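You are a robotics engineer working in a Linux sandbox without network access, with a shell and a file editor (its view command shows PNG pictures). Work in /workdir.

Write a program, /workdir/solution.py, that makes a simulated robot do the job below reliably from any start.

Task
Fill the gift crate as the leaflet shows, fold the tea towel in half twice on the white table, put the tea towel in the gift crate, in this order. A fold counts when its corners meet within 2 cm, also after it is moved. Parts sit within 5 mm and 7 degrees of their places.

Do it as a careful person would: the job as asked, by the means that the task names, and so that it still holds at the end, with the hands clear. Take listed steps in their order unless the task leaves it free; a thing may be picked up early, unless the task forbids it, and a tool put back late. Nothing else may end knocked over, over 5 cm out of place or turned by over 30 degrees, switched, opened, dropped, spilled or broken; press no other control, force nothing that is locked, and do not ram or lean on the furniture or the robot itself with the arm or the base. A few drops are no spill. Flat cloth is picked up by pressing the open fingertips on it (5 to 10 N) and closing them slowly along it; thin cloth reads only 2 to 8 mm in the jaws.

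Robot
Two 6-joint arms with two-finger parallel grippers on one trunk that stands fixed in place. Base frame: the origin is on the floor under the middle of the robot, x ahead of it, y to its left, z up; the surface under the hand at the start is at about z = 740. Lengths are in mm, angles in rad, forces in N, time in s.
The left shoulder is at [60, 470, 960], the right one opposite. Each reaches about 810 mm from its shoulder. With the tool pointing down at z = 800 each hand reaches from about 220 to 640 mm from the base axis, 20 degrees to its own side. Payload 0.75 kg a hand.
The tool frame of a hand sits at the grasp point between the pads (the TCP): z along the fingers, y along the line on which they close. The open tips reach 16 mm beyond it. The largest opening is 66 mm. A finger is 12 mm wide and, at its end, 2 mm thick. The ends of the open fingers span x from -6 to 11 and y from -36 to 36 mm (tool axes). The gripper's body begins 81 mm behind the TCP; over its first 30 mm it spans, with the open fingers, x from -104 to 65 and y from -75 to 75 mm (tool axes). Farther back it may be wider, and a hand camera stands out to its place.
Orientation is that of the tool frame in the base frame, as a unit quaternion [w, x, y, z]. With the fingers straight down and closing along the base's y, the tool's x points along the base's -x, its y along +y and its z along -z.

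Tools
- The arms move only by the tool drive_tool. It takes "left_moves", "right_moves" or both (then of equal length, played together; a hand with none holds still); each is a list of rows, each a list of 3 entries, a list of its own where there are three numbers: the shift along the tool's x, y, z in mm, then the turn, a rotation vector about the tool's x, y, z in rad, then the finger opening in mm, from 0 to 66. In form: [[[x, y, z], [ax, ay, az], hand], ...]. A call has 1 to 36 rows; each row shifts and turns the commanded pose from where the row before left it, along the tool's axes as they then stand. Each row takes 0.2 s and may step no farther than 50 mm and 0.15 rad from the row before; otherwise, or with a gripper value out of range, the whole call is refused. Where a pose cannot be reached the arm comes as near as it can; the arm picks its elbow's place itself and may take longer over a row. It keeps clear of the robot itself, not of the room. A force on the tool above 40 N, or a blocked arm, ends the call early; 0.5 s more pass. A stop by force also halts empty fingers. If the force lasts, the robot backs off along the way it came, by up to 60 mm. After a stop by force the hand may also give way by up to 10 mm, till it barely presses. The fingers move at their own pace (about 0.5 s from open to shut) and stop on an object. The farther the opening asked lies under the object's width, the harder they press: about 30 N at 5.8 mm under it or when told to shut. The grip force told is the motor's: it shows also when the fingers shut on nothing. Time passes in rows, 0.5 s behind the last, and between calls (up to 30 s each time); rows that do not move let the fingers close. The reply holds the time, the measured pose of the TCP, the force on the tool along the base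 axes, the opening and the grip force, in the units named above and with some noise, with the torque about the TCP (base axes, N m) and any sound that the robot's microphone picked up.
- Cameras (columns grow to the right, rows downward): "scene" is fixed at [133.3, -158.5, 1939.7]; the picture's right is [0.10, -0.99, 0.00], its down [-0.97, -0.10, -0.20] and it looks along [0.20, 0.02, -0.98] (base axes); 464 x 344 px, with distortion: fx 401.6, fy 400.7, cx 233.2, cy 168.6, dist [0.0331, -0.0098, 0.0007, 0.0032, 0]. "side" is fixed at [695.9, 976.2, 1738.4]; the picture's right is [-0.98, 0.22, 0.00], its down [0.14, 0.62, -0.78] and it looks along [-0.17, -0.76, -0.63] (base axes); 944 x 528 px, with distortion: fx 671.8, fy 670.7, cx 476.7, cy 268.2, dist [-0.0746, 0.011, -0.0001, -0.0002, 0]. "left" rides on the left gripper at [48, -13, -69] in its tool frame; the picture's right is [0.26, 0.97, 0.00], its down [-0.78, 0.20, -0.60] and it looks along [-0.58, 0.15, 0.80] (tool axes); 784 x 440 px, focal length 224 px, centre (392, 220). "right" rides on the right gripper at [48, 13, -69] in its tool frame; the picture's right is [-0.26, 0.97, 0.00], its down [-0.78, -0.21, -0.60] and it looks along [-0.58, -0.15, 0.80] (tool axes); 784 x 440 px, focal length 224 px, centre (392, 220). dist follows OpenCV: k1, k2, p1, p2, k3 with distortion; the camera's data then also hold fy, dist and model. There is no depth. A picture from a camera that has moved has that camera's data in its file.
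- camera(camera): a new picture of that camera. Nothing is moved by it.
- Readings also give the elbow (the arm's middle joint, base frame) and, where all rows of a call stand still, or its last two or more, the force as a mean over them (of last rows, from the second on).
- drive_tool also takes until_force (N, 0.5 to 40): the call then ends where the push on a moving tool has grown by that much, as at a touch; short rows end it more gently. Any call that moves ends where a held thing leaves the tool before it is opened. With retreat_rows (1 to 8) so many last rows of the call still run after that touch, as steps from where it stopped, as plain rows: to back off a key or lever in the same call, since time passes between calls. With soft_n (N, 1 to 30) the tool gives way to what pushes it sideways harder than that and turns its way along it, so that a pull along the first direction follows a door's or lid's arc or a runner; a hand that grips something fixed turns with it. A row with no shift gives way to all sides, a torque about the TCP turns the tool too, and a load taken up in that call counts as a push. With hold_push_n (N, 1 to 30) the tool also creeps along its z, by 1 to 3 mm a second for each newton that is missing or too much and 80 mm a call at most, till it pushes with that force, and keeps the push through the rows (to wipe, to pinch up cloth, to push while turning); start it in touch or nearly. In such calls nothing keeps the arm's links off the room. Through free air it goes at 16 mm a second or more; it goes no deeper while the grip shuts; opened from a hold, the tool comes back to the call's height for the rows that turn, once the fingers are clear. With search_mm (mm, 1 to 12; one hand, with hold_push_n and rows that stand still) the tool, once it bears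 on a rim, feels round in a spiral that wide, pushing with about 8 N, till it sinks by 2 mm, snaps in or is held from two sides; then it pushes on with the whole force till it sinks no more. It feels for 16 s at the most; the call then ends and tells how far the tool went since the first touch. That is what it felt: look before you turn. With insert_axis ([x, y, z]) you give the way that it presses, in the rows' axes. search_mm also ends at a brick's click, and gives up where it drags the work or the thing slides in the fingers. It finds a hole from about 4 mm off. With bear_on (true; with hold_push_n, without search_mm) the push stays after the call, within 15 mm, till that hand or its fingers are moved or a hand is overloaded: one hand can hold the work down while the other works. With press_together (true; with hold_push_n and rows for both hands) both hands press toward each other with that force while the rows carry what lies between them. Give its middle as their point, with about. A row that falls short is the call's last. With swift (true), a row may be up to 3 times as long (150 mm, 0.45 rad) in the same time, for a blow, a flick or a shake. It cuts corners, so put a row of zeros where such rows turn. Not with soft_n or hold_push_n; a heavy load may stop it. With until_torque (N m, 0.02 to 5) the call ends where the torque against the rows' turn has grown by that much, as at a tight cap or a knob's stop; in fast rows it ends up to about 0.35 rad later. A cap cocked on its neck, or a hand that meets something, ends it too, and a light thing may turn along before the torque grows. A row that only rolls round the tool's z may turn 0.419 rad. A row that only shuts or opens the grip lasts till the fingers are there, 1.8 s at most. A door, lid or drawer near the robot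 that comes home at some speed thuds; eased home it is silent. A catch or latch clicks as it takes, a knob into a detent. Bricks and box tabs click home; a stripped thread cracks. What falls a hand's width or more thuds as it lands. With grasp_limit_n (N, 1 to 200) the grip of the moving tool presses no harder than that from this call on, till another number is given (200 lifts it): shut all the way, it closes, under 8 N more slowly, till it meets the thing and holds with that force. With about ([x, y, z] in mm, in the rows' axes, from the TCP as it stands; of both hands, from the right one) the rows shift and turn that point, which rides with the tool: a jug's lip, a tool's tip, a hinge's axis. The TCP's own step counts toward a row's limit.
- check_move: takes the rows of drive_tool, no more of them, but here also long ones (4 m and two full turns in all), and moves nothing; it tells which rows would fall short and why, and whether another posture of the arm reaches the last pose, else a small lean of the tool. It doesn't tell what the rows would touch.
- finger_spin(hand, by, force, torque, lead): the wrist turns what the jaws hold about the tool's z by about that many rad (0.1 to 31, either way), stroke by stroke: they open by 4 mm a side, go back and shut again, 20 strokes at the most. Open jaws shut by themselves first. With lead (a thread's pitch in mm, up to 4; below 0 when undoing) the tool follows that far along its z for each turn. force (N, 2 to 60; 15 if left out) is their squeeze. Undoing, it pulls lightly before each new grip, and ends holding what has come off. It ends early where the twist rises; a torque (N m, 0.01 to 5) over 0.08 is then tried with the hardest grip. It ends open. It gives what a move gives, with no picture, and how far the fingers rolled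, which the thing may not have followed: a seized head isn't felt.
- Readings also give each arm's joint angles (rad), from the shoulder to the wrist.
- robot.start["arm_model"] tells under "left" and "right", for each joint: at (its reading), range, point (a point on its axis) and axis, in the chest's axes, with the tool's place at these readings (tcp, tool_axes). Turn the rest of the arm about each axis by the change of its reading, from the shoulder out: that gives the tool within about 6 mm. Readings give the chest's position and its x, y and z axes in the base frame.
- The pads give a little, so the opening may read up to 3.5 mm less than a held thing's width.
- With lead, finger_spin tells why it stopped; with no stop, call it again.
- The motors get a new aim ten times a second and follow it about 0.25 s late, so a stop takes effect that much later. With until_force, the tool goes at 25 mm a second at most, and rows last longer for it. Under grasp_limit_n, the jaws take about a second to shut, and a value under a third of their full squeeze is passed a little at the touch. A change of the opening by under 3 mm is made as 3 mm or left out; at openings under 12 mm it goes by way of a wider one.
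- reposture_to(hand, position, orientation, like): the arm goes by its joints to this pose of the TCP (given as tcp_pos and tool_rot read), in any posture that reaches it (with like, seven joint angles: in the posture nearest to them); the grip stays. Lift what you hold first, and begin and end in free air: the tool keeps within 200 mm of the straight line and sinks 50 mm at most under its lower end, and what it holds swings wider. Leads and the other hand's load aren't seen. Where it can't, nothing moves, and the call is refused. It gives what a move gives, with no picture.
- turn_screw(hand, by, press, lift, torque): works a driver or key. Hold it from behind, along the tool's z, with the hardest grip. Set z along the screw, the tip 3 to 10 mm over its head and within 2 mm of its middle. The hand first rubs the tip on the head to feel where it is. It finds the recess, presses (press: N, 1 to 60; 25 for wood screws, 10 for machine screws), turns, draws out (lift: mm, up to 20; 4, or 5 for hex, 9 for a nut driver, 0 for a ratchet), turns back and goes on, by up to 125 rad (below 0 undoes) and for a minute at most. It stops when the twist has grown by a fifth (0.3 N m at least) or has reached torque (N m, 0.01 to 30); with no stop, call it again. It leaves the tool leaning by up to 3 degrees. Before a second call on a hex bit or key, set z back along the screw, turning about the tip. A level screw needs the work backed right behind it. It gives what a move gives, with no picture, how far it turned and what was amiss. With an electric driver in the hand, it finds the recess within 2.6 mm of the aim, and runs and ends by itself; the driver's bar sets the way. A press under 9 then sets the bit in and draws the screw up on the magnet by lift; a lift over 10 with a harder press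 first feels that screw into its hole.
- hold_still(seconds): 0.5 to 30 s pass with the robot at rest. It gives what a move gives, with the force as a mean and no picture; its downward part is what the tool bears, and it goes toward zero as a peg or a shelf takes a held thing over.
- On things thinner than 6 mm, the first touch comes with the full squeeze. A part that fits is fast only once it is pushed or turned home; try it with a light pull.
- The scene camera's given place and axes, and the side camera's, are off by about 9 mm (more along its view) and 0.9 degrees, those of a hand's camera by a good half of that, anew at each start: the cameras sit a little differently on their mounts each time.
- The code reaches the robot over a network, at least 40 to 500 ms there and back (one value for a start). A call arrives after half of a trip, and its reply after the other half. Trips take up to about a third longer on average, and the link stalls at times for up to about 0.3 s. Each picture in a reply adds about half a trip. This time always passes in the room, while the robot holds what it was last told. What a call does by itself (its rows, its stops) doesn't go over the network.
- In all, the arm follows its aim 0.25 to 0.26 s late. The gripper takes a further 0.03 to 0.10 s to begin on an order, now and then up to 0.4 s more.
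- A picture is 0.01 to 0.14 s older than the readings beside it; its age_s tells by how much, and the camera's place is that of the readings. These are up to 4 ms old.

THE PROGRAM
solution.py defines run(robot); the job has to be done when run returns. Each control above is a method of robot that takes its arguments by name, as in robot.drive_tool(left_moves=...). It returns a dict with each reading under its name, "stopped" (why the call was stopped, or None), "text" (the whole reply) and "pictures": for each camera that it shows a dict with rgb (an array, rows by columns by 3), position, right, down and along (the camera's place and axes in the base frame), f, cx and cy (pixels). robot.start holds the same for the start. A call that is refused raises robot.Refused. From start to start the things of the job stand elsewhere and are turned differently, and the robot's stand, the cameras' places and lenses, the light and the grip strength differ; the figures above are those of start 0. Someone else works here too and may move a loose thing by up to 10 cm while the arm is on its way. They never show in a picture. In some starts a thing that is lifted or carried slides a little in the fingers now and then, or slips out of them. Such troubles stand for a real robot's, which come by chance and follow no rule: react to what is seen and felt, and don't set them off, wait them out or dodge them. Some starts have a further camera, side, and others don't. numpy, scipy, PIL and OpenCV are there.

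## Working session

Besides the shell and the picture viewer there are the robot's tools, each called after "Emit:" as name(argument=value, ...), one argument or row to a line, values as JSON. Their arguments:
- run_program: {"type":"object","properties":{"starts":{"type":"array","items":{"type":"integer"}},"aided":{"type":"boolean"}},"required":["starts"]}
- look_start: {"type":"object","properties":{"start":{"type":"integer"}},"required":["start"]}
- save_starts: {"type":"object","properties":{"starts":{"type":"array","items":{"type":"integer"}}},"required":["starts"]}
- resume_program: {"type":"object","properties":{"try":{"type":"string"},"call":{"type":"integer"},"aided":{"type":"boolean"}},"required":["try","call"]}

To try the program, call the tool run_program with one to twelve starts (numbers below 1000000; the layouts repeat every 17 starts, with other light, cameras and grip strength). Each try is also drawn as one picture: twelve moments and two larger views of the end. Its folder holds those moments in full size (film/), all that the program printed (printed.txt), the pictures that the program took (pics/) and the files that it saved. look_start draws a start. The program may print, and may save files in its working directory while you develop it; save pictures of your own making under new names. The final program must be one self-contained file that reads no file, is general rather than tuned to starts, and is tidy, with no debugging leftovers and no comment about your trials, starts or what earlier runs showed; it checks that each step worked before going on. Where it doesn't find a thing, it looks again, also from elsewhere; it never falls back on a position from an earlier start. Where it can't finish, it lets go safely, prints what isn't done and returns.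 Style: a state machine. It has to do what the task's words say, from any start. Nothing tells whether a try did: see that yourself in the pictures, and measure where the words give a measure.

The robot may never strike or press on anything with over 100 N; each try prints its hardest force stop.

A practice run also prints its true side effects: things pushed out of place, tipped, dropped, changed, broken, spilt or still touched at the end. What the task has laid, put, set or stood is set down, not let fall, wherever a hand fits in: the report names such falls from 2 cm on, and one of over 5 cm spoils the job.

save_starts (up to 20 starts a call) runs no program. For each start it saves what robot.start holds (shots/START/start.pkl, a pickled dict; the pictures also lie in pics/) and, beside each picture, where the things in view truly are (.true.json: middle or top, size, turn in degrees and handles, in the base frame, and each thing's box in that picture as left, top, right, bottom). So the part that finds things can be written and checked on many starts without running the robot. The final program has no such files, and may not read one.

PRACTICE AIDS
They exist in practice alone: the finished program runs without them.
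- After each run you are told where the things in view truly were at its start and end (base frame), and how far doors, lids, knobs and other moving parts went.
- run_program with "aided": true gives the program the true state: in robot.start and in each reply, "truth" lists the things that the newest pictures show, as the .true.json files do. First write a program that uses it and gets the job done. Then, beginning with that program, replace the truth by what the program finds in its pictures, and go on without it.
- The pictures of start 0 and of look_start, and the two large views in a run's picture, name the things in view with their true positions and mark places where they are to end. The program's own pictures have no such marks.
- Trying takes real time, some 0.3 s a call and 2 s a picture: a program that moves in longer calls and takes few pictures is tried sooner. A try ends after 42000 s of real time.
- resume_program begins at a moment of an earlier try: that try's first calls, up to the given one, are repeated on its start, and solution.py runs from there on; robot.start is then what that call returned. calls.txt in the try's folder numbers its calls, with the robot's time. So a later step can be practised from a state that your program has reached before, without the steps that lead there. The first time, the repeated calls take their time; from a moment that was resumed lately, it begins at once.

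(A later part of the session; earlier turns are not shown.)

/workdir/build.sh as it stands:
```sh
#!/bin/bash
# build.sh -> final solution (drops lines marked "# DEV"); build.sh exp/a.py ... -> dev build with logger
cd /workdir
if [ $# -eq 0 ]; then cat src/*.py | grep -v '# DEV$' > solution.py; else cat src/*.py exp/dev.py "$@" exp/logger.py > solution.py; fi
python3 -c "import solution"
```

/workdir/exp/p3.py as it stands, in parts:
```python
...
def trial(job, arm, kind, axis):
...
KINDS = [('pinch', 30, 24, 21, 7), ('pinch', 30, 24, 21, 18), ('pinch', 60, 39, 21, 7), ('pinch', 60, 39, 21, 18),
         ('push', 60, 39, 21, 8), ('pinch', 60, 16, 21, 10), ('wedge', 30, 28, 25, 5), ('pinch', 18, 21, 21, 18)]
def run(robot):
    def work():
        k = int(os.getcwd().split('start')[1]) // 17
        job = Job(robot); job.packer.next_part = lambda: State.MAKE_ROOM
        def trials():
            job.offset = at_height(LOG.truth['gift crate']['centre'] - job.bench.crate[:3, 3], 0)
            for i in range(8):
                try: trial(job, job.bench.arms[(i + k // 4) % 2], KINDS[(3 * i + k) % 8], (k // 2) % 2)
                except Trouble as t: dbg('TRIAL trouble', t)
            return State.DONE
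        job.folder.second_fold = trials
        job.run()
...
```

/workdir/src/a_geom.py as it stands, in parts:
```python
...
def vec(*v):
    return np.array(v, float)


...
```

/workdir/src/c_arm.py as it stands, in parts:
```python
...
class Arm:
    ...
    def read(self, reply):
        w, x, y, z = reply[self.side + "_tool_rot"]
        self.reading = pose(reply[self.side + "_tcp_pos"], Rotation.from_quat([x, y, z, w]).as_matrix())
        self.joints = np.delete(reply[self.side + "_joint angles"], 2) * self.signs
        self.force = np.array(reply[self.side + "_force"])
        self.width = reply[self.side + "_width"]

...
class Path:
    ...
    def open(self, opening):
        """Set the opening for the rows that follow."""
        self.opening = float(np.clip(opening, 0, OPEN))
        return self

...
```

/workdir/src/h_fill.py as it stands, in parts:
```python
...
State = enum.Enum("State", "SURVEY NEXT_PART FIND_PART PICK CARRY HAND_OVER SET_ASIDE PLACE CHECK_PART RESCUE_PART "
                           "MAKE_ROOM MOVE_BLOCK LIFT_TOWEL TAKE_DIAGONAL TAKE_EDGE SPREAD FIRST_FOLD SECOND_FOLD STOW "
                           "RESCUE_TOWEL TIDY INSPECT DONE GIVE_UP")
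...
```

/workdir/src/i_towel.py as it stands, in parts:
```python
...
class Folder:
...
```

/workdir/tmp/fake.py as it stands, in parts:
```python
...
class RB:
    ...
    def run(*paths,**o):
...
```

```bash
cd /workdir && cat exp/dev.py exp/logger.py exp/res.py exp/full.py src/j_job.py tmp/fake.py
```

```text
NAMES = {'red jar': 'rhubarb sauce jar', 'purple jar': 'chia jam jar', 'yellow jar': 'maple syrup jar', 'green jar': 'chutney jar', 'divider': 'crate divider', 'spoon': 'jam spoon', 'dipper': 'syrup dipper'}
def g6(g): return np.r_[g[:3], g[3:] / DEG].round(1)
def gs(g): return '%s/%d/w%d' % (apply(g.tool, TIP).round(), round(math.acos(-g.tool[2, 2]) / DEG), g.width)
def err(part, T):
    t = LOG.truth.get(NAMES[part.name])
    if not t: return '--'
    return np.r_[apply(T, part.model.high * UP / 2) - t['centre'], wrap(heading(T[:3, 0]) / DEG - t['yaw'], 180) * (part.turns is TWOFOLD), math.acos(min(1, T[2, 2])) / DEG, t['tilt']].round(1)
def seat_err(part):
    t, c = LOG.truth.get(NAMES[part.name]), LOG.truth.get('gift crate')
    if not t: return '--'
    C = level(at_height(c['centre'], 740), c['yaw'] * DEG)
    return np.r_[apply(inv(C @ part.home), t['centre']) - part.model.high * UP / 2, wrap(t['yaw'] - c['yaw'], 180), t['tilt']].round(1)
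def rel_err(b, part, T):
    t, c = LOG.truth.get(NAMES[part.name]), LOG.truth.get('gift crate')
    if not t: return '--'
    return (apply(inv(b.crate) @ T, part.model.high * UP / 2) - apply(inv(level(at_height(c['centre'], 740), c['yaw'] * DEG)), t['centre'])).round(1)
def own(): return np.array(LOG.truth['tea towel']['own_corners'])
def checkpoint(job):
    "save what is needed to resume"
    b = job.bench
    dbg('==', job.state.name)
    d = dict(state=job.state.name, err=[o.error for o in (b.scene, b.left, b.right)], seat=[a.seat for a in b.arms],
             arm=[(a.command, a.opening, a.aim, a.trim, a.play) for a in b.arms], crate=b.crate if CRATE in b.marks else None,
             fix=list(b.fixtures.values()), heap=b.heap and b.heap.parts[0], edges=b.edges,
             parts=[dict(p.__dict__, model=None, grips=None, turns=None, arm=p.arm and p.arm.side, grip=p.grip and p.grips.index(p.grip)) for p in b.parts + [b.block]],
             part=job.packer.part and job.packer.part.name,
             folder={k: [tuple(c) for c in v] if k == 'corners' and v else v for k, v in job.folder.__dict__.items() if k not in ('bench', 'left', 'right', 'yaws')}, yaws={a.side: y for a, y in job.folder.yaws.items()})
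    _cps[LOG.n] = d; _pk.dump(_cps, open('cp.pkl', 'wb'))
_cps = {}
def restore(robot, run, n):
    d = _pk.load(open('/workdir/runs/%s/cp.pkl' % run, 'rb'))[n]
    now = robot.start
    first = _pk.load(open('/workdir/shots/0/start.pkl', 'rb'))
    robot.start = first; job = Job(robot); b = job.bench; robot.start = dict(now, pictures=now.get('pictures') or {})
    b.survey = Survey()
    for o, e, s in zip((b.scene, b.left, b.right), d['err'], (SCENE_SPREAD, ARM_SPREAD, ARM_SPREAD)):
        o.error = e; b.survey.register(o, s); b.survey.add([o], lambda x, e=e, s=s: (x - e) / s * 30)
    for a, s, c in zip(b.arms, d['seat'], d['arm']):
        a.read(now if 'left_tcp_pos' in now else robot.hold_still(seconds=0.5)); a.seat = s; a.command, a.opening, a.aim, a.trim, a.play = c
    b.marks[CRATE] = m = b.survey.landmark(d['crate']); b.survey.add([m], lambda e: e / vec(.5, .5, .003))
    b.fixtures = dict(zip((HOLDER, LEAFLET), d['fix'])); b.heap = None if d['heap'] is None else Solid(d['heap']); b.edges = d['edges']
    for p, q in zip(b.parts + [b.block], d['parts']):
        p.__dict__.update({k: v for k, v in q.items() if k in ('pose', 'last', 'in_hand', 'packed', 'home')})
        p.arm = q['arm'] and getattr(b, q['arm']); p.grip = None if q['grip'] is None else p.grips[min(q['grip'], len(p.grips) - 1)]
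        if p.name == d['part']: job.packer.part = p
    job.folder.__dict__.update(d['folder']); job.folder.yaws = {getattr(b, k): v for k, v in d['yaws'].items()}
    job.folder.corners = [Corner(*c) for c in d['folder'].get('corners') or []]
    job.state = State[d['state']]
    return job
def guarded(f):
    try: f()
    except Exception as e:
        import traceback; dbg(traceback.format_exc()); print(repr(e)[:200])
def auto_restore(robot):
    import glob
    now = robot.start
    for fn in sorted(glob.glob('/workdir/runs/*/cp.pkl'))[::-1]:
        cps = _pk.load(open(fn, 'rb')); f = open(fn.replace('cp.pkl', 'log.pkl'), 'rb'); last = hit = None
        while True:
            try: n, name, kw, r, t = _pk.load(f)
            except Exception: break
            last = r if 'left_tcp_pos' in r else last
            if n in cps and abs(last['time_s'] - now.get('time_s', last['time_s'])) < 4:
                if 'left_tcp_pos' not in now: now = robot.start = robot.hold_still(seconds=0.5)
                if all(norm(np.subtract(last[k], now[k])) < 1.2 for k in ('left_tcp_pos', 'right_tcp_pos')):
                    hit = n
        if hit is not None: dbg('restored', fn, hit); job = restore(robot, fn.split('/')[-2], hit); job.bench.look(); return job

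import pickle as _pk, time as _time
np.set_printoptions(precision=2, suppress=True, linewidth=200)
class _Log:
    def __init__(s, robot):
        s._r = robot; s.start = robot.start; s.Refused = robot.Refused; s.n = 0
        s.f = open('log.pkl', 'wb'); s.t0 = _time.time(); s.truth = {}; s.now = 0
        import os; os.makedirs('im', exist_ok=True)
        s._put('start', {}, robot.start)
    def _put(s, name, kw, r):
        d = dict(r); d['pictures'] = {}
        s.now = r.get('time_s', s.now)
        for t in r.get('truth') or []: s.truth[t['name'] + ('_top' if 'top' in t else '')] = t
        for c, p in (r.get('pictures') or {}).items():
            fn = 'im/%03d_%s.png' % (s.n, c); cv2.imwrite(fn, np.ascontiguousarray(p['rgb'][..., ::-1]))
            d['pictures'][c] = dict(p, rgb=fn)
        _pk.dump((s.n, name, kw, d, _time.time() - s.t0), s.f); s.f.flush()
    def __getattr__(s, name):
        def call(**kw):
            r = getattr(s._r, name)(**kw); s.n += 1; s._put(name, kw, r); return r
        return call
_run = run
def run(robot):
    global LOG
    LOG = _Log(robot); print('began', _time.strftime('%H:%M:%S'))
    try: _run(LOG)
    finally: print('ended', _time.strftime('%H:%M:%S'), 'real', round(_time.time() - LOG.t0), 'cpu', round(_time.process_time()), 'sim', LOG.now)
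_dbg = None
def dbg(*a):
    global _dbg
    if _dbg is None: _dbg = open('dbg.txt', 'w')
    print('[%d %.0fs]' % (LOG.n, LOG.now), *[round(float(x), 2) if isinstance(x, (float, np.floating)) else x for x in a], file=_dbg, flush=True)
_views = []
_look = Rig.look
def _look2(self, arm=None, alone=False):
    v = _look(self, arm, alone); v.n = LOG.n
    _views.append((LOG.n, v.placed, v.owner, v.T.copy(), np.packbits(v.hidden > 0), None if arm is None else arm.pose)); return v
Rig.look = _look2
_run2 = run
def run(robot):
    try: _run2(robot)
    finally: _pk.dump({n: (pl(o.error), T, h, P) for n, pl, o, T, h, P in _views}, open('views.pkl', 'wb'))

def run(robot):
    guarded(lambda: auto_restore(robot).run())

def run(robot):
    guarded(lambda: Job(robot).run())


# --------------------------------------------------------------------------
# The state machine
# --------------------------------------------------------------------------

class Job:
    def __init__(self, robot):
        self.bench = Bench(robot)
        self.packer, self.folder = Packer(self.bench), Folder(self.bench)
        self.state = State.SURVEY
        self.mishaps = collections.Counter()

    def steps(self):
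        """For each state, its step and the state that follows a mishap in it."""
        packer, folder = self.packer, self.folder
        return {
            State.SURVEY: (packer.survey, State.SURVEY),
            State.NEXT_PART: (packer.next_part, State.RESCUE_PART),
            State.FIND_PART: (packer.find_part, State.RESCUE_PART),
            State.PICK: (packer.pick, State.RESCUE_PART),
            State.CARRY: (packer.carry, State.RESCUE_PART),
            State.HAND_OVER: (packer.hand_over, State.RESCUE_PART),
            State.SET_ASIDE: (packer.set_aside, State.RESCUE_PART),
            State.PLACE: (packer.place, State.RESCUE_PART),
            State.CHECK_PART: (packer.check_part, State.RESCUE_PART),
            State.RESCUE_PART: (packer.rescue_part, State.RESCUE_PART),
            State.MAKE_ROOM: (folder.make_room, State.GIVE_UP),
            State.MOVE_BLOCK: (self.move_block, State.GIVE_UP),
            State.LIFT_TOWEL: (folder.lift_towel, State.GIVE_UP),
            State.TAKE_DIAGONAL: (folder.take_diagonal, State.GIVE_UP),
            State.TAKE_EDGE: (folder.take_edge, State.GIVE_UP),
            State.SPREAD: (folder.spread, State.GIVE_UP),
            State.FIRST_FOLD: (folder.first_fold, State.GIVE_UP),
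            State.SECOND_FOLD: (folder.second_fold, State.GIVE_UP),
            State.STOW: (folder.stow, State.GIVE_UP),
        }

    def move_block(self):
        bench, packer, block = self.bench, self.packer, self.bench.block
        reserved = Solid(box((-30, -180, 0), (280, 180, 10)) + self.folder.site)
        _, grip, T = cheapest(packer.ways(bench.left, block, block.pose))
        for place in packer.free_places(block, pose(R=T[:3, :3]), T[:3, 3], reserved):
            aside = access(bench.left, block, place, grip, grip.wide, bench.obstacles(block))[1]
            if aside is not None:
                dbg('block to', aside[:3, 3])  # DEV
                block.home = block.pose
                packer.take(block, bench.left, grip, T)
                packer.put_down(block, aside)
                break
        return State.LIFT_TOWEL

    def run(self):
        while self.state not in (State.DONE, State.GIVE_UP):
            step, fallback = self.steps()[self.state]
            checkpoint(self)  # DEV
            try:
                self.state = step()
            except Trouble as trouble:
                dbg('TROUBLE', self.state.name, trouble); [self.bench.look(a) for a in (*self.bench.arms, None)]  # DEV
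                self.mishaps[self.packer.part] += 1
                self.state = fallback if self.mishaps[self.packer.part] < 4 else State.GIVE_UP


def run(robot):
    Job(robot).run()
"dry run of the whole job against a kinematic stand-in (no pictures): tests planning and code paths"
exec(open('exp/v2.py').read()); exec(open('exp/dev.py').read())
import time,traceback,sys
LAY=pickle.load(open('tmp/lay.pkl','rb'));LF=pickle.load(open('tmp/leaf.pkl','rb'))
LF[1]=dict(centre=(779,146,873),yaw=-90);LF[10]=dict(centre=(737,65,873),yaw=-87)
V='-v' in sys.argv
def dbg(*a):
    if V or a[0] in ('TROUBLE','trail','site','set aside','block to','unreachable','HIT'): print('  ',*a)
def checkpoint(j): dbg('==',j.state.name)
class F: pass
class RB:
    Refused=ValueError
    truth={}
    def camera(s,camera): pass
def go(s):
    global LOG,own
    LOG=r=RB();r.start,th=load(0);job=Job(r);b=job.bench;l=LAY[s];th=load(s)[1];r.truth={'tea towel':0};r.rows=0
    def run(*paths,**o):
        n=max(len(p.rows) for p in paths);r.rows+=n+4;worst=99
        for i in range(n):
            for p in paths:
                if not p.rows: continue
                a=p.arm;old=a.command;a.command,a.opening,a.aim,a.trim,a.play=p.rows[min(i,len(p.rows)-1)];a.joints=a.aim;a.reading=a.links(a.aim)[2]
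                g=gap(old,a.command);assert norm(g[:3])<150 and norm(g[3:])<.45,g
                a.width=max(a.opening,r.w.get(a,2))
                c=clearance(hand(round(a.width)),a.pose,b.things(job.packer.part or b.block)+[(hand(round(b.other(a).width)),b.other(a).pose),(ROOM,pose(-12*UP))],5)
                worst=min(worst,c)
                if c<0 and V: print('     hit',a.side,i,n,round(c),a.pose[:3,3].round(),[k for k,o in enumerate(b.things(job.packer.part or b.block)+[(hand(round(b.other(a).width)),b.other(a).pose)]) if clearance(hand(round(a.width)),a.pose,[o],5)<0])
        if worst<0: dbg('HIT',job.state.name,round(worst),job.packer.part and job.packer.part.name)
    r.w={};b.run=run
    def look(arm=None,alone=False):
        v=F();v.arm=arm;v.hidden=0;v.cover=lambda *a:0;return v
    b.look=look;b.check_load=b.look_at_crate=lambda *a:None
    ci=job.packer.close_in
    def close_in(arm,part,grip,*a): r.w[arm]=grip.width;return ci(arm,part,grip,*a)
    job.packer.close_in=close_in;job.packer.sight=lambda arm,part,belief:belief
    def cp(*a): r.w={};return True
    job.packer.seated=cp
    b.marks[CRATE]=b.survey.landmark(l['C']);b.block.pose=l['B'];t=LF[s];b.fixtures={HOLDER:l['H'],LEAFLET:level(at_height(t['centre'],740),(t['yaw']+90)*DEG)@pose((-96,0,0))}
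    t=th['white table_top']['top'];b.edges=(t[0]-310,t[1]+445);c=np.array(th['tea towel']['corners']);c[:,2]=740;b.heap=Solid(np.vstack([c,(c+c.mean(0))/2+55*UP]))
    for p in b.parts: p.pose=l['B']@IN_BLOCK if p.name=='divider' else l['H']@IN_HOLDER[p.name] if p.name in IN_HOLDER else l[p.name]
    f=job.folder;f.patch=lambda v:np.vstack([c,c*.9+.1*c.mean(0)]) if job.state.name!="STOW" else np.array([k.tip-d*EX for k in f.corners for d in (0,150)])
    def own(): return np.zeros((1,3))
    f.corner_in=lambda v,e:(e,True)
    f.lowest_in=lambda a,g:((a.pose@a.seat)[:3,3],tips(b.other(a))+(30,-20,-(435 if f.swaps else 300)))
    job.state=State.NEXT_PART
    if '-t' in sys.argv:
        for p in b.parts: p.packed=True
    b.park();t0=time.time()
    try: job.run()
    except Exception: print(traceback.format_exc(limit=-1))
    print(s,job.state.name,'sim',r.rows//5,'cpu',round(time.time()-t0),flush=True)
for s in [int(a) for a in sys.argv[1:] if a[0]!='-'] or range(17): go(s)
```

```bash
cd /workdir && cat src/g_bench.py src/d_rig.py
```

```text
# --------------------------------------------------------------------------
# The bench: what stands where, and moving and looking among it
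# --------------------------------------------------------------------------

WORK_AREA, CELL = ((190, -680), (810, 520)), 3.0
FLOOR = floor_plan(*WORK_AREA, CELL, TABLE)


def near(T, reach):
    return T[:2, 3] - reach, T[:2, 3] + reach


def at_floor(grid, points):
    """The values under points of a grid that is laid out like FLOOR."""
    return sample(grid, (np.asarray(points) - FLOOR[0, 0])[:, 1::-1] / CELL)


def standing(T, z=TABLE):
    return level(at_height(T[:3, 3], z), heading(T[:3, 0]))


def table_edges(view):
    """Where the white table ends toward the robot, and on the left."""
    light = np.nan_to_num(view.read(view.shades.min(-1), FLOOR), nan=-3)
    x, y = FLOOR[:, 0, 0], FLOOR[0, :, 1]
    along_x = np.percentile(light[:, abs(y) < 330], 70, axis=1)
    along_y = np.percentile(light[abs(x - 460) < 150], 70, axis=0)
    rise, fall = (ndimage.gaussian_filter1d(np.exp(profile), 2, order=1) for profile in (along_x, along_y))
    return x[(rise * (x < 340)).argmax()], y[(fall * (y > 250)).argmin()]


class Bench(Rig):
    def __init__(self, robot):
        super().__init__(robot)
        self.parts = leaflet_parts()
        self.block = Part("block", BLOCK, (0, 0), 0, TWOFOLD,
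                          [Grip((0, 0, 13), 0, lean, 44, abs(lean - 20) / 30) for lean in (0, 15, 30)])
        self.marks = {}  # model: landmark, for the things that stand still
        self.fixtures = {}  # model: pose, for the holder and the leaflet
        self.heap = None  # the room that the crumpled towel takes up
        self.edges = None  # the table's near x and its left y

    @property
    def crate(self):
        return self.marks[CRATE].pose

    def other(self, arm):
        return self.left if arm is self.right else self.right

    def load(self, arm):
        return next((part for part in self.parts + [self.block] if part.arm is arm), None)

    def things(self, without=None):
        """The rigid things on the table, each with its pose."""
        found = list(self.fixtures.items())
        found += [(part.model, part.pose) for part in self.parts + [self.block]
                  if part.pose is not None and part is not without and not part.packed]
        if CRATE in self.marks:
            found += [(CRATE, self.crate)] + [(part.model, self.crate @ part.home) for part in self.parts if part.packed]
        return found

    def obstacles(self, without=None):
        return [(ROOM, pose())] + self.things(without)

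    def surroundings(self, arm):
        """All that an arm has to pass: the obstacles, the towel, and the other hand with its load."""
        other = self.other(arm)
        found, load = self.obstacles() + [(hand(round(other.width)), other.pose)], self.load(other)
        found += [] if self.heap is None else [(self.heap, pose())]
        return found + ([] if load is None else [(load.model, other.pose @ load.in_hand)])

    def free_space(self, things):
        """For each point of FLOOR, how far it is from these things and from the table's edges."""
        free = ((FLOOR[..., 0] > self.edges[0]) & (FLOOR[..., 1] < self.edges[1])).astype(np.uint8)
        for solid, T in things:
            cells = (apply(T, solid.points) - FLOOR[0, 0])[:, 1::-1] / CELL
            cv2.fillConvexPoly(free, cv2.convexHull(cells.round().astype(np.int32)), 0)
        return ndimage.distance_transform_edt(free) * CELL

    def way(self, arm, T, opening=None):
        return route(arm, T, arm.opening if opening is None else opening, self.load(arm), self.surroundings(arm))

    def go(self, arm, T, opening=None):
        self.move(self.way(arm, T, opening))

    def aside(self, arm):
        """The way to a place where the arm covers nothing."""
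        return self.way(arm, pose((280, 690 * arm.outward, 990), downward(0.3 * arm.outward)))

    def park(self):
        self.move(*map(self.aside, self.arms))

    def squeeze(self, arm, opening):
        self.move(Path(arm).open(opening).wait(1))

    def withdraw(self, arm, d, step=12.0):
        """Go straight by d, as far as that is in reach."""
        ends = [shifted(arm.goal, share * d) for share in (1, 0.6, 0.3)]
        self.move(Path(arm).line(next((T for T in ends if arm.strain(T) < math.inf), ends[-1]), step))

    def peek(self, arm, point, distance, yaw=0.0, lean=0.25):
        self.go(arm, gaze(arm, point, distance, yaw, lean), OPEN)
        return self.look(arm)

    def mark(self, model, view, fit):
        self.marks[model] = self.survey.landmark(fit.pose)
        self.sighted(view, self.marks[model], fit)

    def recognise(self, view, model, shift=4.0, turn=0.015):
        """Look for a standing thing where it was, and learn from it. Tells whether it shows there."""
        pivot = None if view.arm is None else pose(view.arm.pose[:3, 3])
        fit = model.fit(view, self.marks[model].pose, shift, turn, pivot)
        seen = fit.merit > 0.5 and fit.used.mean() > (0.15 if model is CRATE else 0.5)
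        dbg('  rec', view.arm and view.arm.side, model.colour, len(model.parts), fit.count, fit.merit, g6(fit.x)) if fit.count else 0  # DEV
        if seen:
            self.sighted(view, self.marks[model], fit)
        return seen

    def observe(self, view, first=None):
        """Learn from all the standing things in a view, beginning with one that may be far off."""
        if view.arm is not None and view.arm.width > 50:
            self.seat_camera(view)
        if first is None or self.recognise(view, first, 7.0, 0.035):
            for model in [model for model in self.marks if model is not first]:
                self.recognise(view, model)

    def search(self, find, arm=None, last=None):
        """Look for a thing where it was last, then from above, then from all around. Gives view and fit."""
        def views():
            if arm is not None:
                yield self.peek(arm, last[:3, 3], 330), near(last, 150)
            self.park()
            yield self.look(), WORK_AREA
            for x, y in itertools.product((620, 380), (330, 110, -110, -330, -550)):
                seeker, other = self.arms if y > 0 else self.arms[::-1]
                if not self.load(seeker):
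                    self.move(self.aside(other))
                    yield self.peek(seeker, vec(x, y, TABLE), 380), near(pose((x, y, 0)), 230)
        for view, area in views():
            fit = find(view, *area)
            dbg('  search', view.arm and view.arm.side, fit and fit.merit, fit and fit.pose[:3, 3])  # DEV
            if fit is not None:
                return view, fit
        raise Trouble("it is nowhere to be seen")

    def acquire(self, arm, model, find, distance):
        """First sight of a landmark by a hand whose camera may still be off by some degrees."""
        place = self.marks[model].pose
        for yaw, lean in ((0, 0.1), (0.5, 0.3), (-0.5, 0.3)):
            view = self.peek(arm, place[:3, 3], distance, yaw, lean)
            rough = find(view, *near(place, 90))
            guesses = [place]
            if rough is not None:
                turn = wrap(heading(rough.pose[:3, 0]) - heading(place[:3, 0]), math.pi / 2)
                guesses.append(level(rough.pose[:3, 3], heading(place[:3, 0]) + turn))
            fit = max((model.fit(view, guess, shift, 0.05, pose(pivot[:3, 3])) for guess in guesses
                       for shift, pivot in ((18, arm.pose), (10, guess))), key=lambda fit: fit.merit)
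            dbg('  acquire', arm.side, rough and rough.merit, fit.count, fit.merit, g6(fit.x))  # DEV
            if fit.merit > 0.45 and fit.used.mean() > 0.4:
                return view, fit
        raise Trouble("the hand's camera does not show it")

    def locate_crate(self):
        """Find the crate and which way it faces, and calibrate the right arm on it."""
        def weigh(view, fit):
            pivot = None if view.arm is None else pose(view.arm.pose[:3, 3])
            first = fit.pose @ QUARTERS[-round(heading((inv(mark.first) @ fit.pose)[:3, 0]) / (math.pi / 2))]
            fits = [CRATE.fit(view, first @ turn, 2, 0.008, pivot) for turn in QUARTERS]
            best = max(fits, key=lambda fit: fit.merit)
            dbg('  crate', fit.count, [round(f.merit, 2) for f in fits], g6(fit.x))  # DEV
            if best.merit > 0.5:
                self.sighted(view, mark, best)
            merits[:] += [fit.merit for fit in fits]
            mark.turn = QUARTERS[merits.argmax()]
        self.marks.pop(CRATE, None)
        view, fit = self.search(find_crate)
        mark, merits = self.survey.landmark(fit.pose), np.zeros(4)
        self.marks[CRATE] = mark
        weigh(view, fit)
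        weigh(*self.acquire(self.right, CRATE, find_crate, 330))
        for distance, yaw, lean in ((280, 0.7, 0.5), (250, 1.6, 0.1), (250, -0.6, -0.1), (220, -1.5, 0.5)):
            view = self.peek(self.right, self.crate[:3, 3], distance, yaw, lean)
            self.seat_camera(view)
            weigh(view, CRATE.fit(view, self.crate, 7, 0.035, pose(self.right.pose[:3, 3])))

    def masked(self, view, without=None):
        """The view with all the parts hidden that are packed or held."""
        view, placed = copy.copy(view), []
        for part in self.parts:
            if part is not without and (part.packed or part.arm is not None):
                T = self.crate @ part.home if part.packed else part.arm.pose @ part.in_hand
                placed += [apply(T, piece) for piece in part.model.parts]
        view.hidden = view.hidden | view.cover(placed, 3)
        return view

    def towel_pixels(self, view):
        """The largest patches of red checks in a view, as a mask."""
        jars = view.cover([apply(T, model.points) for model, T in self.things() if model in JARS.values()], 3)
        red = (view.shades @ vec(1, -1.8, 0.8) > 0.11) & (view.shades[..., 0] > -1.9) & (view.hidden | jars == 0)
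        labels, count = ndimage.label(red, np.ones((3, 3)))
        sizes = np.r_[0, np.bincount(labels.ravel())[1:]]
        return (ndimage.binary_fill_holes((sizes > max(150, sizes.max() / 6))[labels]) > view.hidden).astype(np.uint8)

    def towel_points(self, view, area=WORK_AREA, cell=CELL, z=TABLE + 2):
        """The points of a level grid that the towel covers."""
        plan = floor_plan(*area, cell, z)
        return plan[sample(255 * self.towel_pixels(view), view.project(plan)) > 127]

    def look_at_crate(self, arm):
        """A view of the crate, in which it lies exactly where it is thought to stand. Follows it if it has slid."""
        view = self.look(arm)
        bare = self.masked(view)
        fit = CRATE.fit(bare, self.crate, (4, 4, 2), 0.012, pose(arm.pose[:3, 3]))
        dbg('  crate', arm.side, fit.count, fit.merit, g6(fit.x))  # DEV
        if fit.count >= 15 and fit.merit > 0.45:
            if arm is self.right and (norm(fit.x[:2]) > 2.5 or abs(fit.x[5]) > 0.012):
                self.mark(CRATE, bare, fit)
            else:
                self.sighted(bare, self.marks[CRATE], fit)
            view.T = bare.T if arm is self.right else self.crate @ inv(fit.pose) @ bare.T
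        elif fit.count >= 15 and arm is self.right:
            raise Trouble("the crate is not where it was")
        return view

    def check_load(self, part, *views):
        """Make sure that the hand still holds the part, and measure how."""
        arm = part.arm
        if not part.grip.fits(arm.width):
            raise Trouble("it is not in the fingers")
        belief = Belief(arm.pose @ part.in_hand, (2, 0.6, 2), (0.015, 0.05, 0.015), arm.pose @ pose(TIP - 6 * UP))
        for view in views or [self.look(arm)]:
            fit = part.model.refit(self.masked(view, part), belief, self.crate if views else None)
            dbg('  load', view.arm.side, part.name, arm.width, fit.count, fit.merit, g6(fit.x), 'err', err(part, fit.pose), rel_err(self, part, fit.pose))  # DEV
            if fit.merit > 0.35:
                belief = fit
        part.in_hand = inv(arm.pose) @ belief.pose


# --------------------------------------------------------------------------
# Calibration while working: every sighting of a standing thing ties the cameras together
# --------------------------------------------------------------------------

SCENE_SPREAD = np.r_[6, 6, 10, vec(0.6, 0.6, 0.6) * DEG]
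SIGHTING_NOISE = np.r_[0.6, 0.6, 0.6, vec(0.15, 0.15, 0.15) * DEG]


class Unknown:
    def __init__(self, size):
        self.error = np.zeros(size)


class Landmark(Unknown):
    """A thing that stands level and still."""

    def __init__(self, place, yaw):
        super().__init__(3)
        self.first, self.turn = level(place, yaw), pose()

    def placed(self, error):
        return nudged(self.first, vec(error[0], error[1], 0, 0, 0, error[2]))

    @property
    def pose(self):
        return self.placed(self.error) @ self.turn


class Survey:
    """Least squares over the `error` of all that is registered."""

    def __init__(self):
        self.slots, self.spread, self.facts = {}, np.zeros(0), []

    def register(self, owner, spread):
        self.slots[owner] = np.arange(len(spread)) + len(self.spread)
        self.spread = np.r_[self.spread, spread]
        return owner

    def landmark(self, T, z=TABLE):
        return self.register(Landmark(at_height(T[:3, 3], z), heading(T[:3, 0])), (60, 60, 0.3))

    def add(self, owners, residual):
        """Add a fact: residual(*errors of the owners) should be zero, with unit variance."""
        self.facts.append({"owners": owners, "residual": residual, "at": None})
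        for _ in range(3):
            self.solve()

    def linearise(self, fact, index, x):
        cuts = np.cumsum([len(owner.error) for owner in fact["owners"]])[:-1]
        values = [fact["residual"](*np.split(y * self.spread[index], cuts))
                  for y in np.vstack([x, x + 1e-3 * np.eye(len(x))])]
        fact.update(at=x, value=values[0], slope=(np.array(values[1:]) - values[0]).T / 1e-3)

    def solve(self):
        x = np.concatenate([owner.error for owner in self.slots]) / self.spread
        normal, pull = np.eye(len(x)), -x
        for fact in self.facts:
            index = np.concatenate([self.slots[owner] for owner in fact["owners"]])
            fresh = fact["at"] is None
            if fresh or abs(x[index] - fact["at"]).max() > 0.4:
                self.linearise(fact, index, x[index])
            miss = fact["value"] + fact["slope"] @ (x[index] - fact["at"])
            weight = 0.1 if fresh else 1 / (1 + miss @ miss / 25)
            normal[np.ix_(index, index)] += weight * fact["slope"].T @ fact["slope"]
            pull[index] -= weight * fact["slope"].T @ miss
        x = (x + np.linalg.solve(normal, pull)) * self.spread
        for owner, index in self.slots.items():
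            owner.error = x[index]


def whitener(info, vague, noise):
    """The matrix that scales a miss to unit variance; the rows of `noise` are further errors of a fit."""
    covariance = np.linalg.inv(info + np.diag(vague ** -2.0)) + noise.T @ noise
    return np.linalg.inv(np.linalg.cholesky(covariance))


# --------------------------------------------------------------------------
# The robot: moving and looking in true coordinates
# --------------------------------------------------------------------------

class Trouble(Exception):
    """A step did not work."""


class Rig:
    def __init__(self, robot):
        self.robot = robot
        self.survey, self.tints = Survey(), collections.defaultdict(list)
        self.left, self.right = self.arms = [Arm(side, robot.start) for side in ("left", "right")]
        self.scene = self.survey.register(Unknown(6), SCENE_SPREAD)
        for arm in self.arms:
            self.survey.register(arm, ARM_SPREAD)
            self.anchor(arm)
            self.seat_camera(self.view(arm, robot.start["pictures"][arm.side]), 1.0)

    def anchor(self, arm):
        """The fingertips lie within some millimetres of where they are read."""
        q, tip = arm.joints, arm.reading[:3, 3]
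        self.survey.add([arm], lambda error: (apply(arm.deviation(q, error), tip) - tip) / 5)

    def seat_camera(self, view, scale=0.3):
        """Learn from the fingers in a picture how the hand's camera sits."""
        arm = view.arm
        seat = arm.camera
        outline = np.concatenate([pieces(a, b, 5) for a, b in FINGER_EDGES])
        one, other = fingers([outline], arm.width)
        edges = np.concatenate([one, other[:, ::-1]])
        fit = EdgeFit(View(view.picture, seat), lambda x: apply(seat @ inv(nudged(seat, x)), edges),
                      LIGHTER, ARM_SPREAD[11:] * scale, contrast=0.1)
        if fit.share > 0.5:
            found = nudged(seat, fit.x)
            scaled = whitener(3 * fit.info, 10 * ARM_SPREAD[11:], np.diag(0.03 * ARM_SPREAD[11:]))
            self.survey.add([arm], lambda error: scaled @ gap(found, nudged(arm.seat, error[11:])))

    def view(self, arm, picture, alone=False):
        view = View(picture, tints=self.tints[arm])
        told = view.T
        view.arm, view.picture = arm, picture
        if arm is None:
            view.owner, view.placed = self.scene, lambda error: nudged(told, error)
        else:
            q, reading = arm.joints, told @ inv(arm.seat)
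            view.owner = arm
            view.placed = lambda error: arm.deviation(q, error) @ reading @ nudged(arm.seat, error[11:])
            arm.reading = reading
        view.T = view.placed(view.owner.error)
        for other in [arm] if alone else self.arms:
            view.hidden |= view.cover(other.parts()[:4 if other is arm else None], 1 if arm is None else 2)
        return view

    def look(self, arm=None, alone=False):
        """A new picture from an arm's camera, or from the scene camera; `alone` if the other arm hides nothing."""
        name = "scene" if arm is None else arm.side
        return self.view(arm, self.robot.camera(camera=name)["pictures"][name], alone)

    def sighted(self, view, mark, fit):
        """Tell the survey that a rigid fit in this view shows the landmark."""
        blur = np.r_[(fit.pose[:3, 3] - view.eye) * 0.8 / fit.size, 0, 0, 0]
        scaled = whitener(fit.info, np.r_[50, 50, 50, 0.3, 0.3, 0.3], np.vstack([np.diag(SIGHTING_NOISE), blur]))
        quarters = round(heading((inv(mark.first) @ fit.pose)[:3, 0]) / (math.pi / 2))
        before, after = inv(fit.pivot) @ view.T, level((0, 0, 0), quarters * math.pi / 2) @ inv(fit.pose) @ fit.pivot

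        def residual(camera_error, mark_error):
            return scaled @ gap(np.eye(4), before @ inv(view.placed(camera_error)) @ mark.placed(mark_error) @ after)
        self.survey.add([view.owner, mark], residual)
        corrected = view.placed(view.owner.error)
        fit.pose, view.T = corrected @ inv(view.T) @ fit.pose, corrected

    def run(self, *paths, **options):
        """Play paths together. Returns None, or why they were stopped; the paths then keep the rows that are left."""
        paths = [path for path in paths if path.rows]
        total = max((len(path.rows) for path in paths), default=0)
        for first in range(0, total, 36):
            moves, swift = {}, False
            for path in paths:
                arm, rows = path.arm, []
                for i in range(first, min(first + 36, total)):
                    before = arm.command
                    arm.command, arm.opening, arm.aim, arm.trim, arm.play = path.rows[min(i, len(path.rows) - 1)]
                    step = inv(before) @ arm.command
                    shift, turn = step[:3, 3], rotvec(step[:3, :3])
                    swift |= norm(shift) > 49.9 or norm(turn) > 0.149
                    rows.append([np.round(shift, 4).tolist(), np.round(turn, 6).tolist(), arm.opening])
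                moves[arm.side + "_moves"] = rows
            reply = self.robot.drive_tool(**moves, **options, **({"swift": True} if swift else {}))
            for arm in self.arms:
                arm.read(reply)
            if reply["stopped"]:
                dbg('STOP', reply["stopped"])  # DEV
                row = re.search(r"row (\d+)", reply["stopped"])
                for path in paths:
                    path.arm.rest()
                    path.rows = path.rows[first + (int(row[1]) - 1 if row else 36):] or path.rows[-1:]
                return reply["stopped"]
        return None

    def align(self, arm):
        """Send the arm to where it is by an absolute pose, so that its commanded pose is known."""
        x, y, z, w = Rotation.from_matrix(arm.reading[:3, :3]).as_quat()
        like = np.insert(arm.joints * arm.signs, 2, 0)
        reply = self.robot.reposture_to(hand=arm.side, position=arm.reading[:3, 3].tolist(),
                                        orientation=[w, x, y, z], like=like.tolist())
        arm.rest()
        arm.read(reply)

    def settle(self, *arms, within=1.5, tries=2):
        """Make up for sag and friction until the arms stand at their goals."""
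        for _ in range(tries):
            dbg('   off', *[g6(gap(arm.goal, arm.pose)) for arm in arms])  # DEV
            astray = [arm for arm in arms if norm(gap(arm.pose, arm.goal) * (1, 1, 0.5, 50, 50, 100)) > within]
            if not astray:
                return
            self.move(*(Path(arm).correct().wait(1) for arm in astray))

    def move(self, *paths, **options):
        stopped = self.run(*paths, **options)
        if stopped:
            raise Trouble(stopped)
```

```bash
cd /workdir && sed -i 's/        job.folder.second_fold = trials/        Folder.second_fold = lambda self: trials()/' exp/p3.py && python3 - <<'E'
s=open('tmp/fake.py').read()
s=s.replace("    print(s,job.state.name","""    job.offset=vec(0,0,0); b.align=lambda a:None; S=f.site
    own=lambda: np.array([S+(212,150,2),S+(212,-150,2),S+(210,148,4),S+(210,-148,4)])
    for k in range(6):
      for i in range(8):
        try: trial(job, job.bench.arms[(i + k // 4) % 2], KINDS[(3 * i + k) % 8], (k // 2) % 2)
        except Trouble as t: print('TRIAL trouble',k,i, t)
    print(s,job.state.name""").replace("class F: pass","exec(open('exp/p3.py').read().split('def run(')[0]); Folder.second_fold=lambda s: State.DONE\nclass F: pass")
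open('tmp/fake3.py','w').write(s)
E
time python3 tmp/fake3.py -t 6 2>&1 | tail -30; cat src/c_arm.py
```

```text
   site [310. 100. 740.] 129.0 66.0
   HIT DONE -4 None
   HIT DONE -4 None
   HIT DONE -4 None
   HIT DONE -5 None
   HIT DONE -5 None
   HIT DONE -6 None
   HIT DONE -5 None
   HIT DONE -4 None
   HIT DONE -4 None
   HIT DONE -5 None
   HIT DONE -5 None
   HIT DONE -5 None
   HIT DONE -5 None
   HIT DONE -6 None
   HIT DONE -5 None
   HIT DONE -4 None
   HIT DONE -4 None
   HIT DONE -4 None
6 DONE sim 717 cpu 10


# --------------------------------------------------------------------------
# The arms: kinematics, shape, and the error between reading and true pose
# --------------------------------------------------------------------------

OPEN = 66.0
TIP = vec(3, 0, 16)  # middle of the fingertips in the tool frame
FLANGE = np.array([[0.0, 0, 1], [0, 1, 0], [-1, 0, 0]])

# One finger in the tool frame, y counted from its pad: straight edges and convex parts.
FINGER_EDGES = [((-2.1, 0.33, 14.7), (-23.6, 6.3, -44.7)), ((7.0, 0.1, 17.95), (-0.2, 0.0, 17.7)),
                ((14.9, 14.75, -12.0), (8.9, 2.35, 17.2)), ((8.0, 2.2, -21.9), (11.3, 4.2, -39.6)),
                ((11.5, 5.9, -50.95), (2.0, 6.2, -50.75))]
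FINGER_PARTS = [
    [(8, 0, 18), (-1, 0, 18), (9, 2, 17), (-1, 2, 17), (15, 15, -12), (-12, 15, -12),
     (19, 4, -37), (20, 24, -37), (-26, 7, -50), (-26, 25, -50)],
    [(x, y, z) for x, z in ((20, -36), (28, -44), (30, -50), (19, -80), (-26, -50), (-26, -80)) for y in (5, 27)]]
# The rest of the hand: rail, housing, camera and wrist.
PALM_PARTS = [box((-32, -75, -111), (24, 75, -81)),
              [(x, y, z) for x, z in ((-104, -97), (-114, -119), (-68, -138), (-32, -134), (-32, -108))
               for y in (-25, 25)],
              box((24, -22, -92), (65, 22, -68)), box((-38, -38, -220), (38, 38, -111))]

# Joint zeros, place and tilt of the arm's foot, and the camera's seat: how far each may be off.
ARM_SPREAD = np.r_[vec(0.8, 0.7, 0.7, 2.5, 1.8, 2.5) * DEG, 7, 7, 7, vec(0.15, 0.15) * DEG,
                   3.5, 3.5, 3.5, vec(0.35, 0.35, 0.35) * DEG]
# How far each joint trails its command, and what a stretched arm adds to that.
FRICTION = vec(2.4, 4.0, 6.6, 3.0, 4.0, 1.8) / 1000
STRETCH_FRICTION = vec(0, 9.7, 0, 0, 0, 0) / 1000
STRETCH_SAG = vec(0, 17, 11, 0, 0, 0) / 1000


class Arm:
    def __init__(self, side, start):
        model = start["arm_model"][side]
        self.side = side
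        self.outward = 1 if side == "left" else -1
        self.signs = vec(-self.outward, 1, 1, -self.outward, 1, -self.outward)
        points = np.array(model["point"])
        self.shoulder = points[1] + start["chest position"]
        self.upper, self.fore = norm(points[3] - points[1]), norm(points[5] - points[3])
        self.length = norm(model["tcp"] - points[5])
        self.limits = np.delete(np.array(model["range"]), 2, 0)
        at = np.delete(model["at"], 2) * self.signs
        elbow = points[3] - points[1]
        self.crook = math.atan2(elbow @ toward(at[0]), elbow[2]) - at[1]
        self.error = np.zeros(len(ARM_SPREAD))
        self.read(start)
        self.seat = inv(self.reading) @ camera_pose(start["pictures"][side])
        self.opening = min(self.width, OPEN)
        self.rest()

    def rest(self):
        """Take it that the arm is told to stay where it is."""
        self.command, self.aim = self.reading, self.solve(self.reading)
        self.trim, self.play = np.zeros(6), np.zeros(6)

    def read(self, reply):
        w, x, y, z = reply[self.side + "_tool_rot"]
        self.reading = pose(reply[self.side + "_tcp_pos"], Rotation.from_quat([x, y, z, w]).as_matrix())
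        self.joints = np.delete(reply[self.side + "_joint angles"], 2) * self.signs
        self.force = np.array(reply[self.side + "_force"])
        self.width = reply[self.side + "_width"]

    def links(self, q):
        """Elbow, wrist and tool pose for joint angles."""
        R = rot(q[0] * UP)
        elbow = self.shoulder + R @ rot((q[1] + self.crook) * EY)[:, 2] * self.upper
        R = R @ rot((q[1] + q[2] - math.pi / 2) * EY)
        wrist = elbow + R[:, 0] * self.fore
        R = R @ rot(q[3] * EX) @ rot(q[4] * EY)
        return elbow, wrist, pose(wrist + R[:, 0] * self.length, R @ rot(q[5] * EX) @ FLANGE)

    def solve(self, T):
        """Joint angles for a tool pose as it is read, or for the nearest one in reach."""
        w = T[:3, 3] - T[:3, 2] * self.length - self.shoulder
        d, rise = min(max(norm(w), 100), self.upper + self.fore - 1), math.asin(w[2] / norm(w))
        lift = rise + math.acos((self.upper ** 2 + d * d - self.fore ** 2) / (2 * self.upper * d))
        pitch = math.acos((self.fore ** 2 + d * d - self.upper ** 2) / (2 * self.fore * d)) - rise
        M = (rot(heading(w) * UP) @ rot(pitch * EY)).T @ T[:3, :3] @ FLANGE.T
        return vec(heading(w), math.pi / 2 - lift - self.crook, pitch + lift + self.crook,
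                   math.atan2(M[1, 0], -M[2, 0]), math.acos(min(1, M[0, 0])), math.atan2(M[0, 1], M[0, 2]))

    def foot(self, error):
        return pose(self.shoulder) @ twist(np.r_[error[6:11], 0]) @ pose(-self.shoulder)

    def deviation(self, q, error):
        """The motion that takes the pose read at these joint angles to the true one."""
        return self.foot(error) @ self.links(q + error[:6])[2] @ inv(self.links(q)[2])

    def joints_for(self, T):
        """The joint readings with which the tool is truly at T."""
        return self.solve(inv(self.foot(self.error)) @ T) - self.error[:6]

    def pose_at(self, q):
        return self.foot(self.error) @ self.links(q + self.error[:6])[2]

    def strain(self, T):
        """How awkward it is to hold the tool at T; infinite where it is out of easy reach."""
        spare = self.upper + self.fore - norm(T[:3, 3] - T[:3, 2] * self.length - self.shoulder - self.error[6:9])
        if not 8 < spare < 470:
            return math.inf
        q = self.joints_for(T)
        if q[4] < 0.22 or (q < self.limits[:, 0] + 0.04).any() or (q > self.limits[:, 1] - 0.04).any():
            return math.inf
        return 3 * ramp(spare, 90, 8) ** 2 + 2 * ramp(q[4], 0.7, 0.22) ** 2 + (q[3] / 2) ** 2 + (q[5] / 3) ** 4

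    def between(self, A, B, step, eased=False):
        """Poses after A up to B, about `step` mm apart, with the joints turning evenly and no hump on the way."""
        q0, q1 = self.joints_for(A), self.joints_for(B)

        def at(s):
            T = self.pose_at(q0 + (q1 - q0) * s)
            return shifted(T, (A[2, 3] + (B[2, 3] - A[2, 3]) * s - T[2, 3]) * UP)
        track = [at(s) for s in np.linspace(0, 1, 7)]
        effort = 6 * max(max(norm(g[:3]), 300 * norm(g[3:])) for g in map(gap, track, track[1:]))
        pace = np.ones(math.ceil(effort / step + 0.01))
        pace = np.r_[0.4, pace, 0.4] if eased else pace
        return [at(s) for s in pace.cumsum() / pace.sum()]

    @property
    def pose(self):
        return self.deviation(self.joints, self.error) @ self.reading

    @property
    def goal(self):
        """The true pose that the arm was last sent to."""
        return self.pose_at(self.aim)

    @property
    def camera(self):
        return nudged(self.seat, self.error[11:])

    def parts(self):
        """Convex parts of the whole arm as it stands."""
        elbow, wrist, _ = self.links(self.joints)
        cube, T = box((-36,) * 3, (36,) * 3), self.pose
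        return ([apply(T, part) for part in fingers(FINGER_PARTS, self.width) + PALM_PARTS]
                + [np.vstack([elbow + cube, end + cube]) for end in (wrist, self.shoulder)])


def fingers(shapes, width):
    """Shapes of one finger, placed for both fingers at an opening."""
    return [(np.array(shape) + EY * width / 2) * (1, side, 1) for side in (-1, 1) for shape in shapes]


@functools.lru_cache(None)
def hand(opening):
    return Solid(*fingers(FINGER_PARTS, opening), *PALM_PARTS)


class Path:
    """Rows for one arm, given as true poses. Each joint is led by as much as its friction holds it back."""

    def __init__(self, arm):
        self.arm, self.rows = arm, []
        self.end, self.opening = arm.goal, arm.opening
        self.trim, self.play, self.wanted = arm.trim, arm.play, arm.aim + arm.trim

    def add(self, T):
        arm = self.arm
        aim = arm.joints_for(T)
        self.play = np.clip(self.play + (aim + self.trim - self.wanted) / 0.0008, -1, 1)
        self.end, self.wanted = T, aim + self.trim
        stretch = norm((T[:3, 3] - 100 * T[:3, 2] - arm.shoulder)[:2]) / 500
        lead = self.play * (FRICTION + stretch * STRETCH_FRICTION) - stretch * STRETCH_SAG
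        self.rows.append((arm.links(self.wanted + lead)[2], self.opening, aim, self.trim, self.play))
        return self

    def correct(self, gain=1.0, height=True):
        """Make up for what the arm stands off its goal; with height false, only sideways."""
        arm = self.arm
        goal = arm.goal if height else pose(at_height(arm.goal[:3, 3], arm.pose[2, 3]), arm.goal[:3, :3])
        self.trim = np.clip(self.trim + gain * (arm.joints_for(goal) - arm.joints_for(arm.pose)), -0.05, 0.05)
        return self

    def open(self, opening):
        """Set the opening for the rows that follow."""
        self.opening = float(np.clip(opening, 0, OPEN))
        return self

    def wait(self, rows):
        for _ in range(rows):
            self.add(self.end)
        return self

    def line(self, T, step=40.0, rows=None):
        """Straight to T, at most `step` mm a row. A correction fades on the way."""
        first, way = self.end, gap(self.end, T)
        rows = rows or math.ceil(max(norm(way[:3]) / step, norm(way[3:]) / min(0.13, step / 150), 1))
        for i in range(rows):
            self.trim = self.trim * (1 - 0.8 * ramp(norm(way[:3]), 70, 130)) ** (1 / rows)
            self.add(nudged(first, way * (i + 1) / rows))
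        return self

    def by(self, d, step=40.0):
        return self.line(shifted(self.end, d), step)

    def swing(self, T, step=100.0):
        """To T with all joints turning evenly."""
        track, trim = self.arm.between(self.end, T, step, eased=True), self.trim
        for i, place in enumerate(track, 1):
            self.trim = trim * (1 - i / len(track))
            self.add(place)
        return self
real	0m11.347s
user	0m11.408s
sys	0m0.116s
```

```bash
cd /workdir && ./build.sh exp/p3.py
```

```text
(no output)
```

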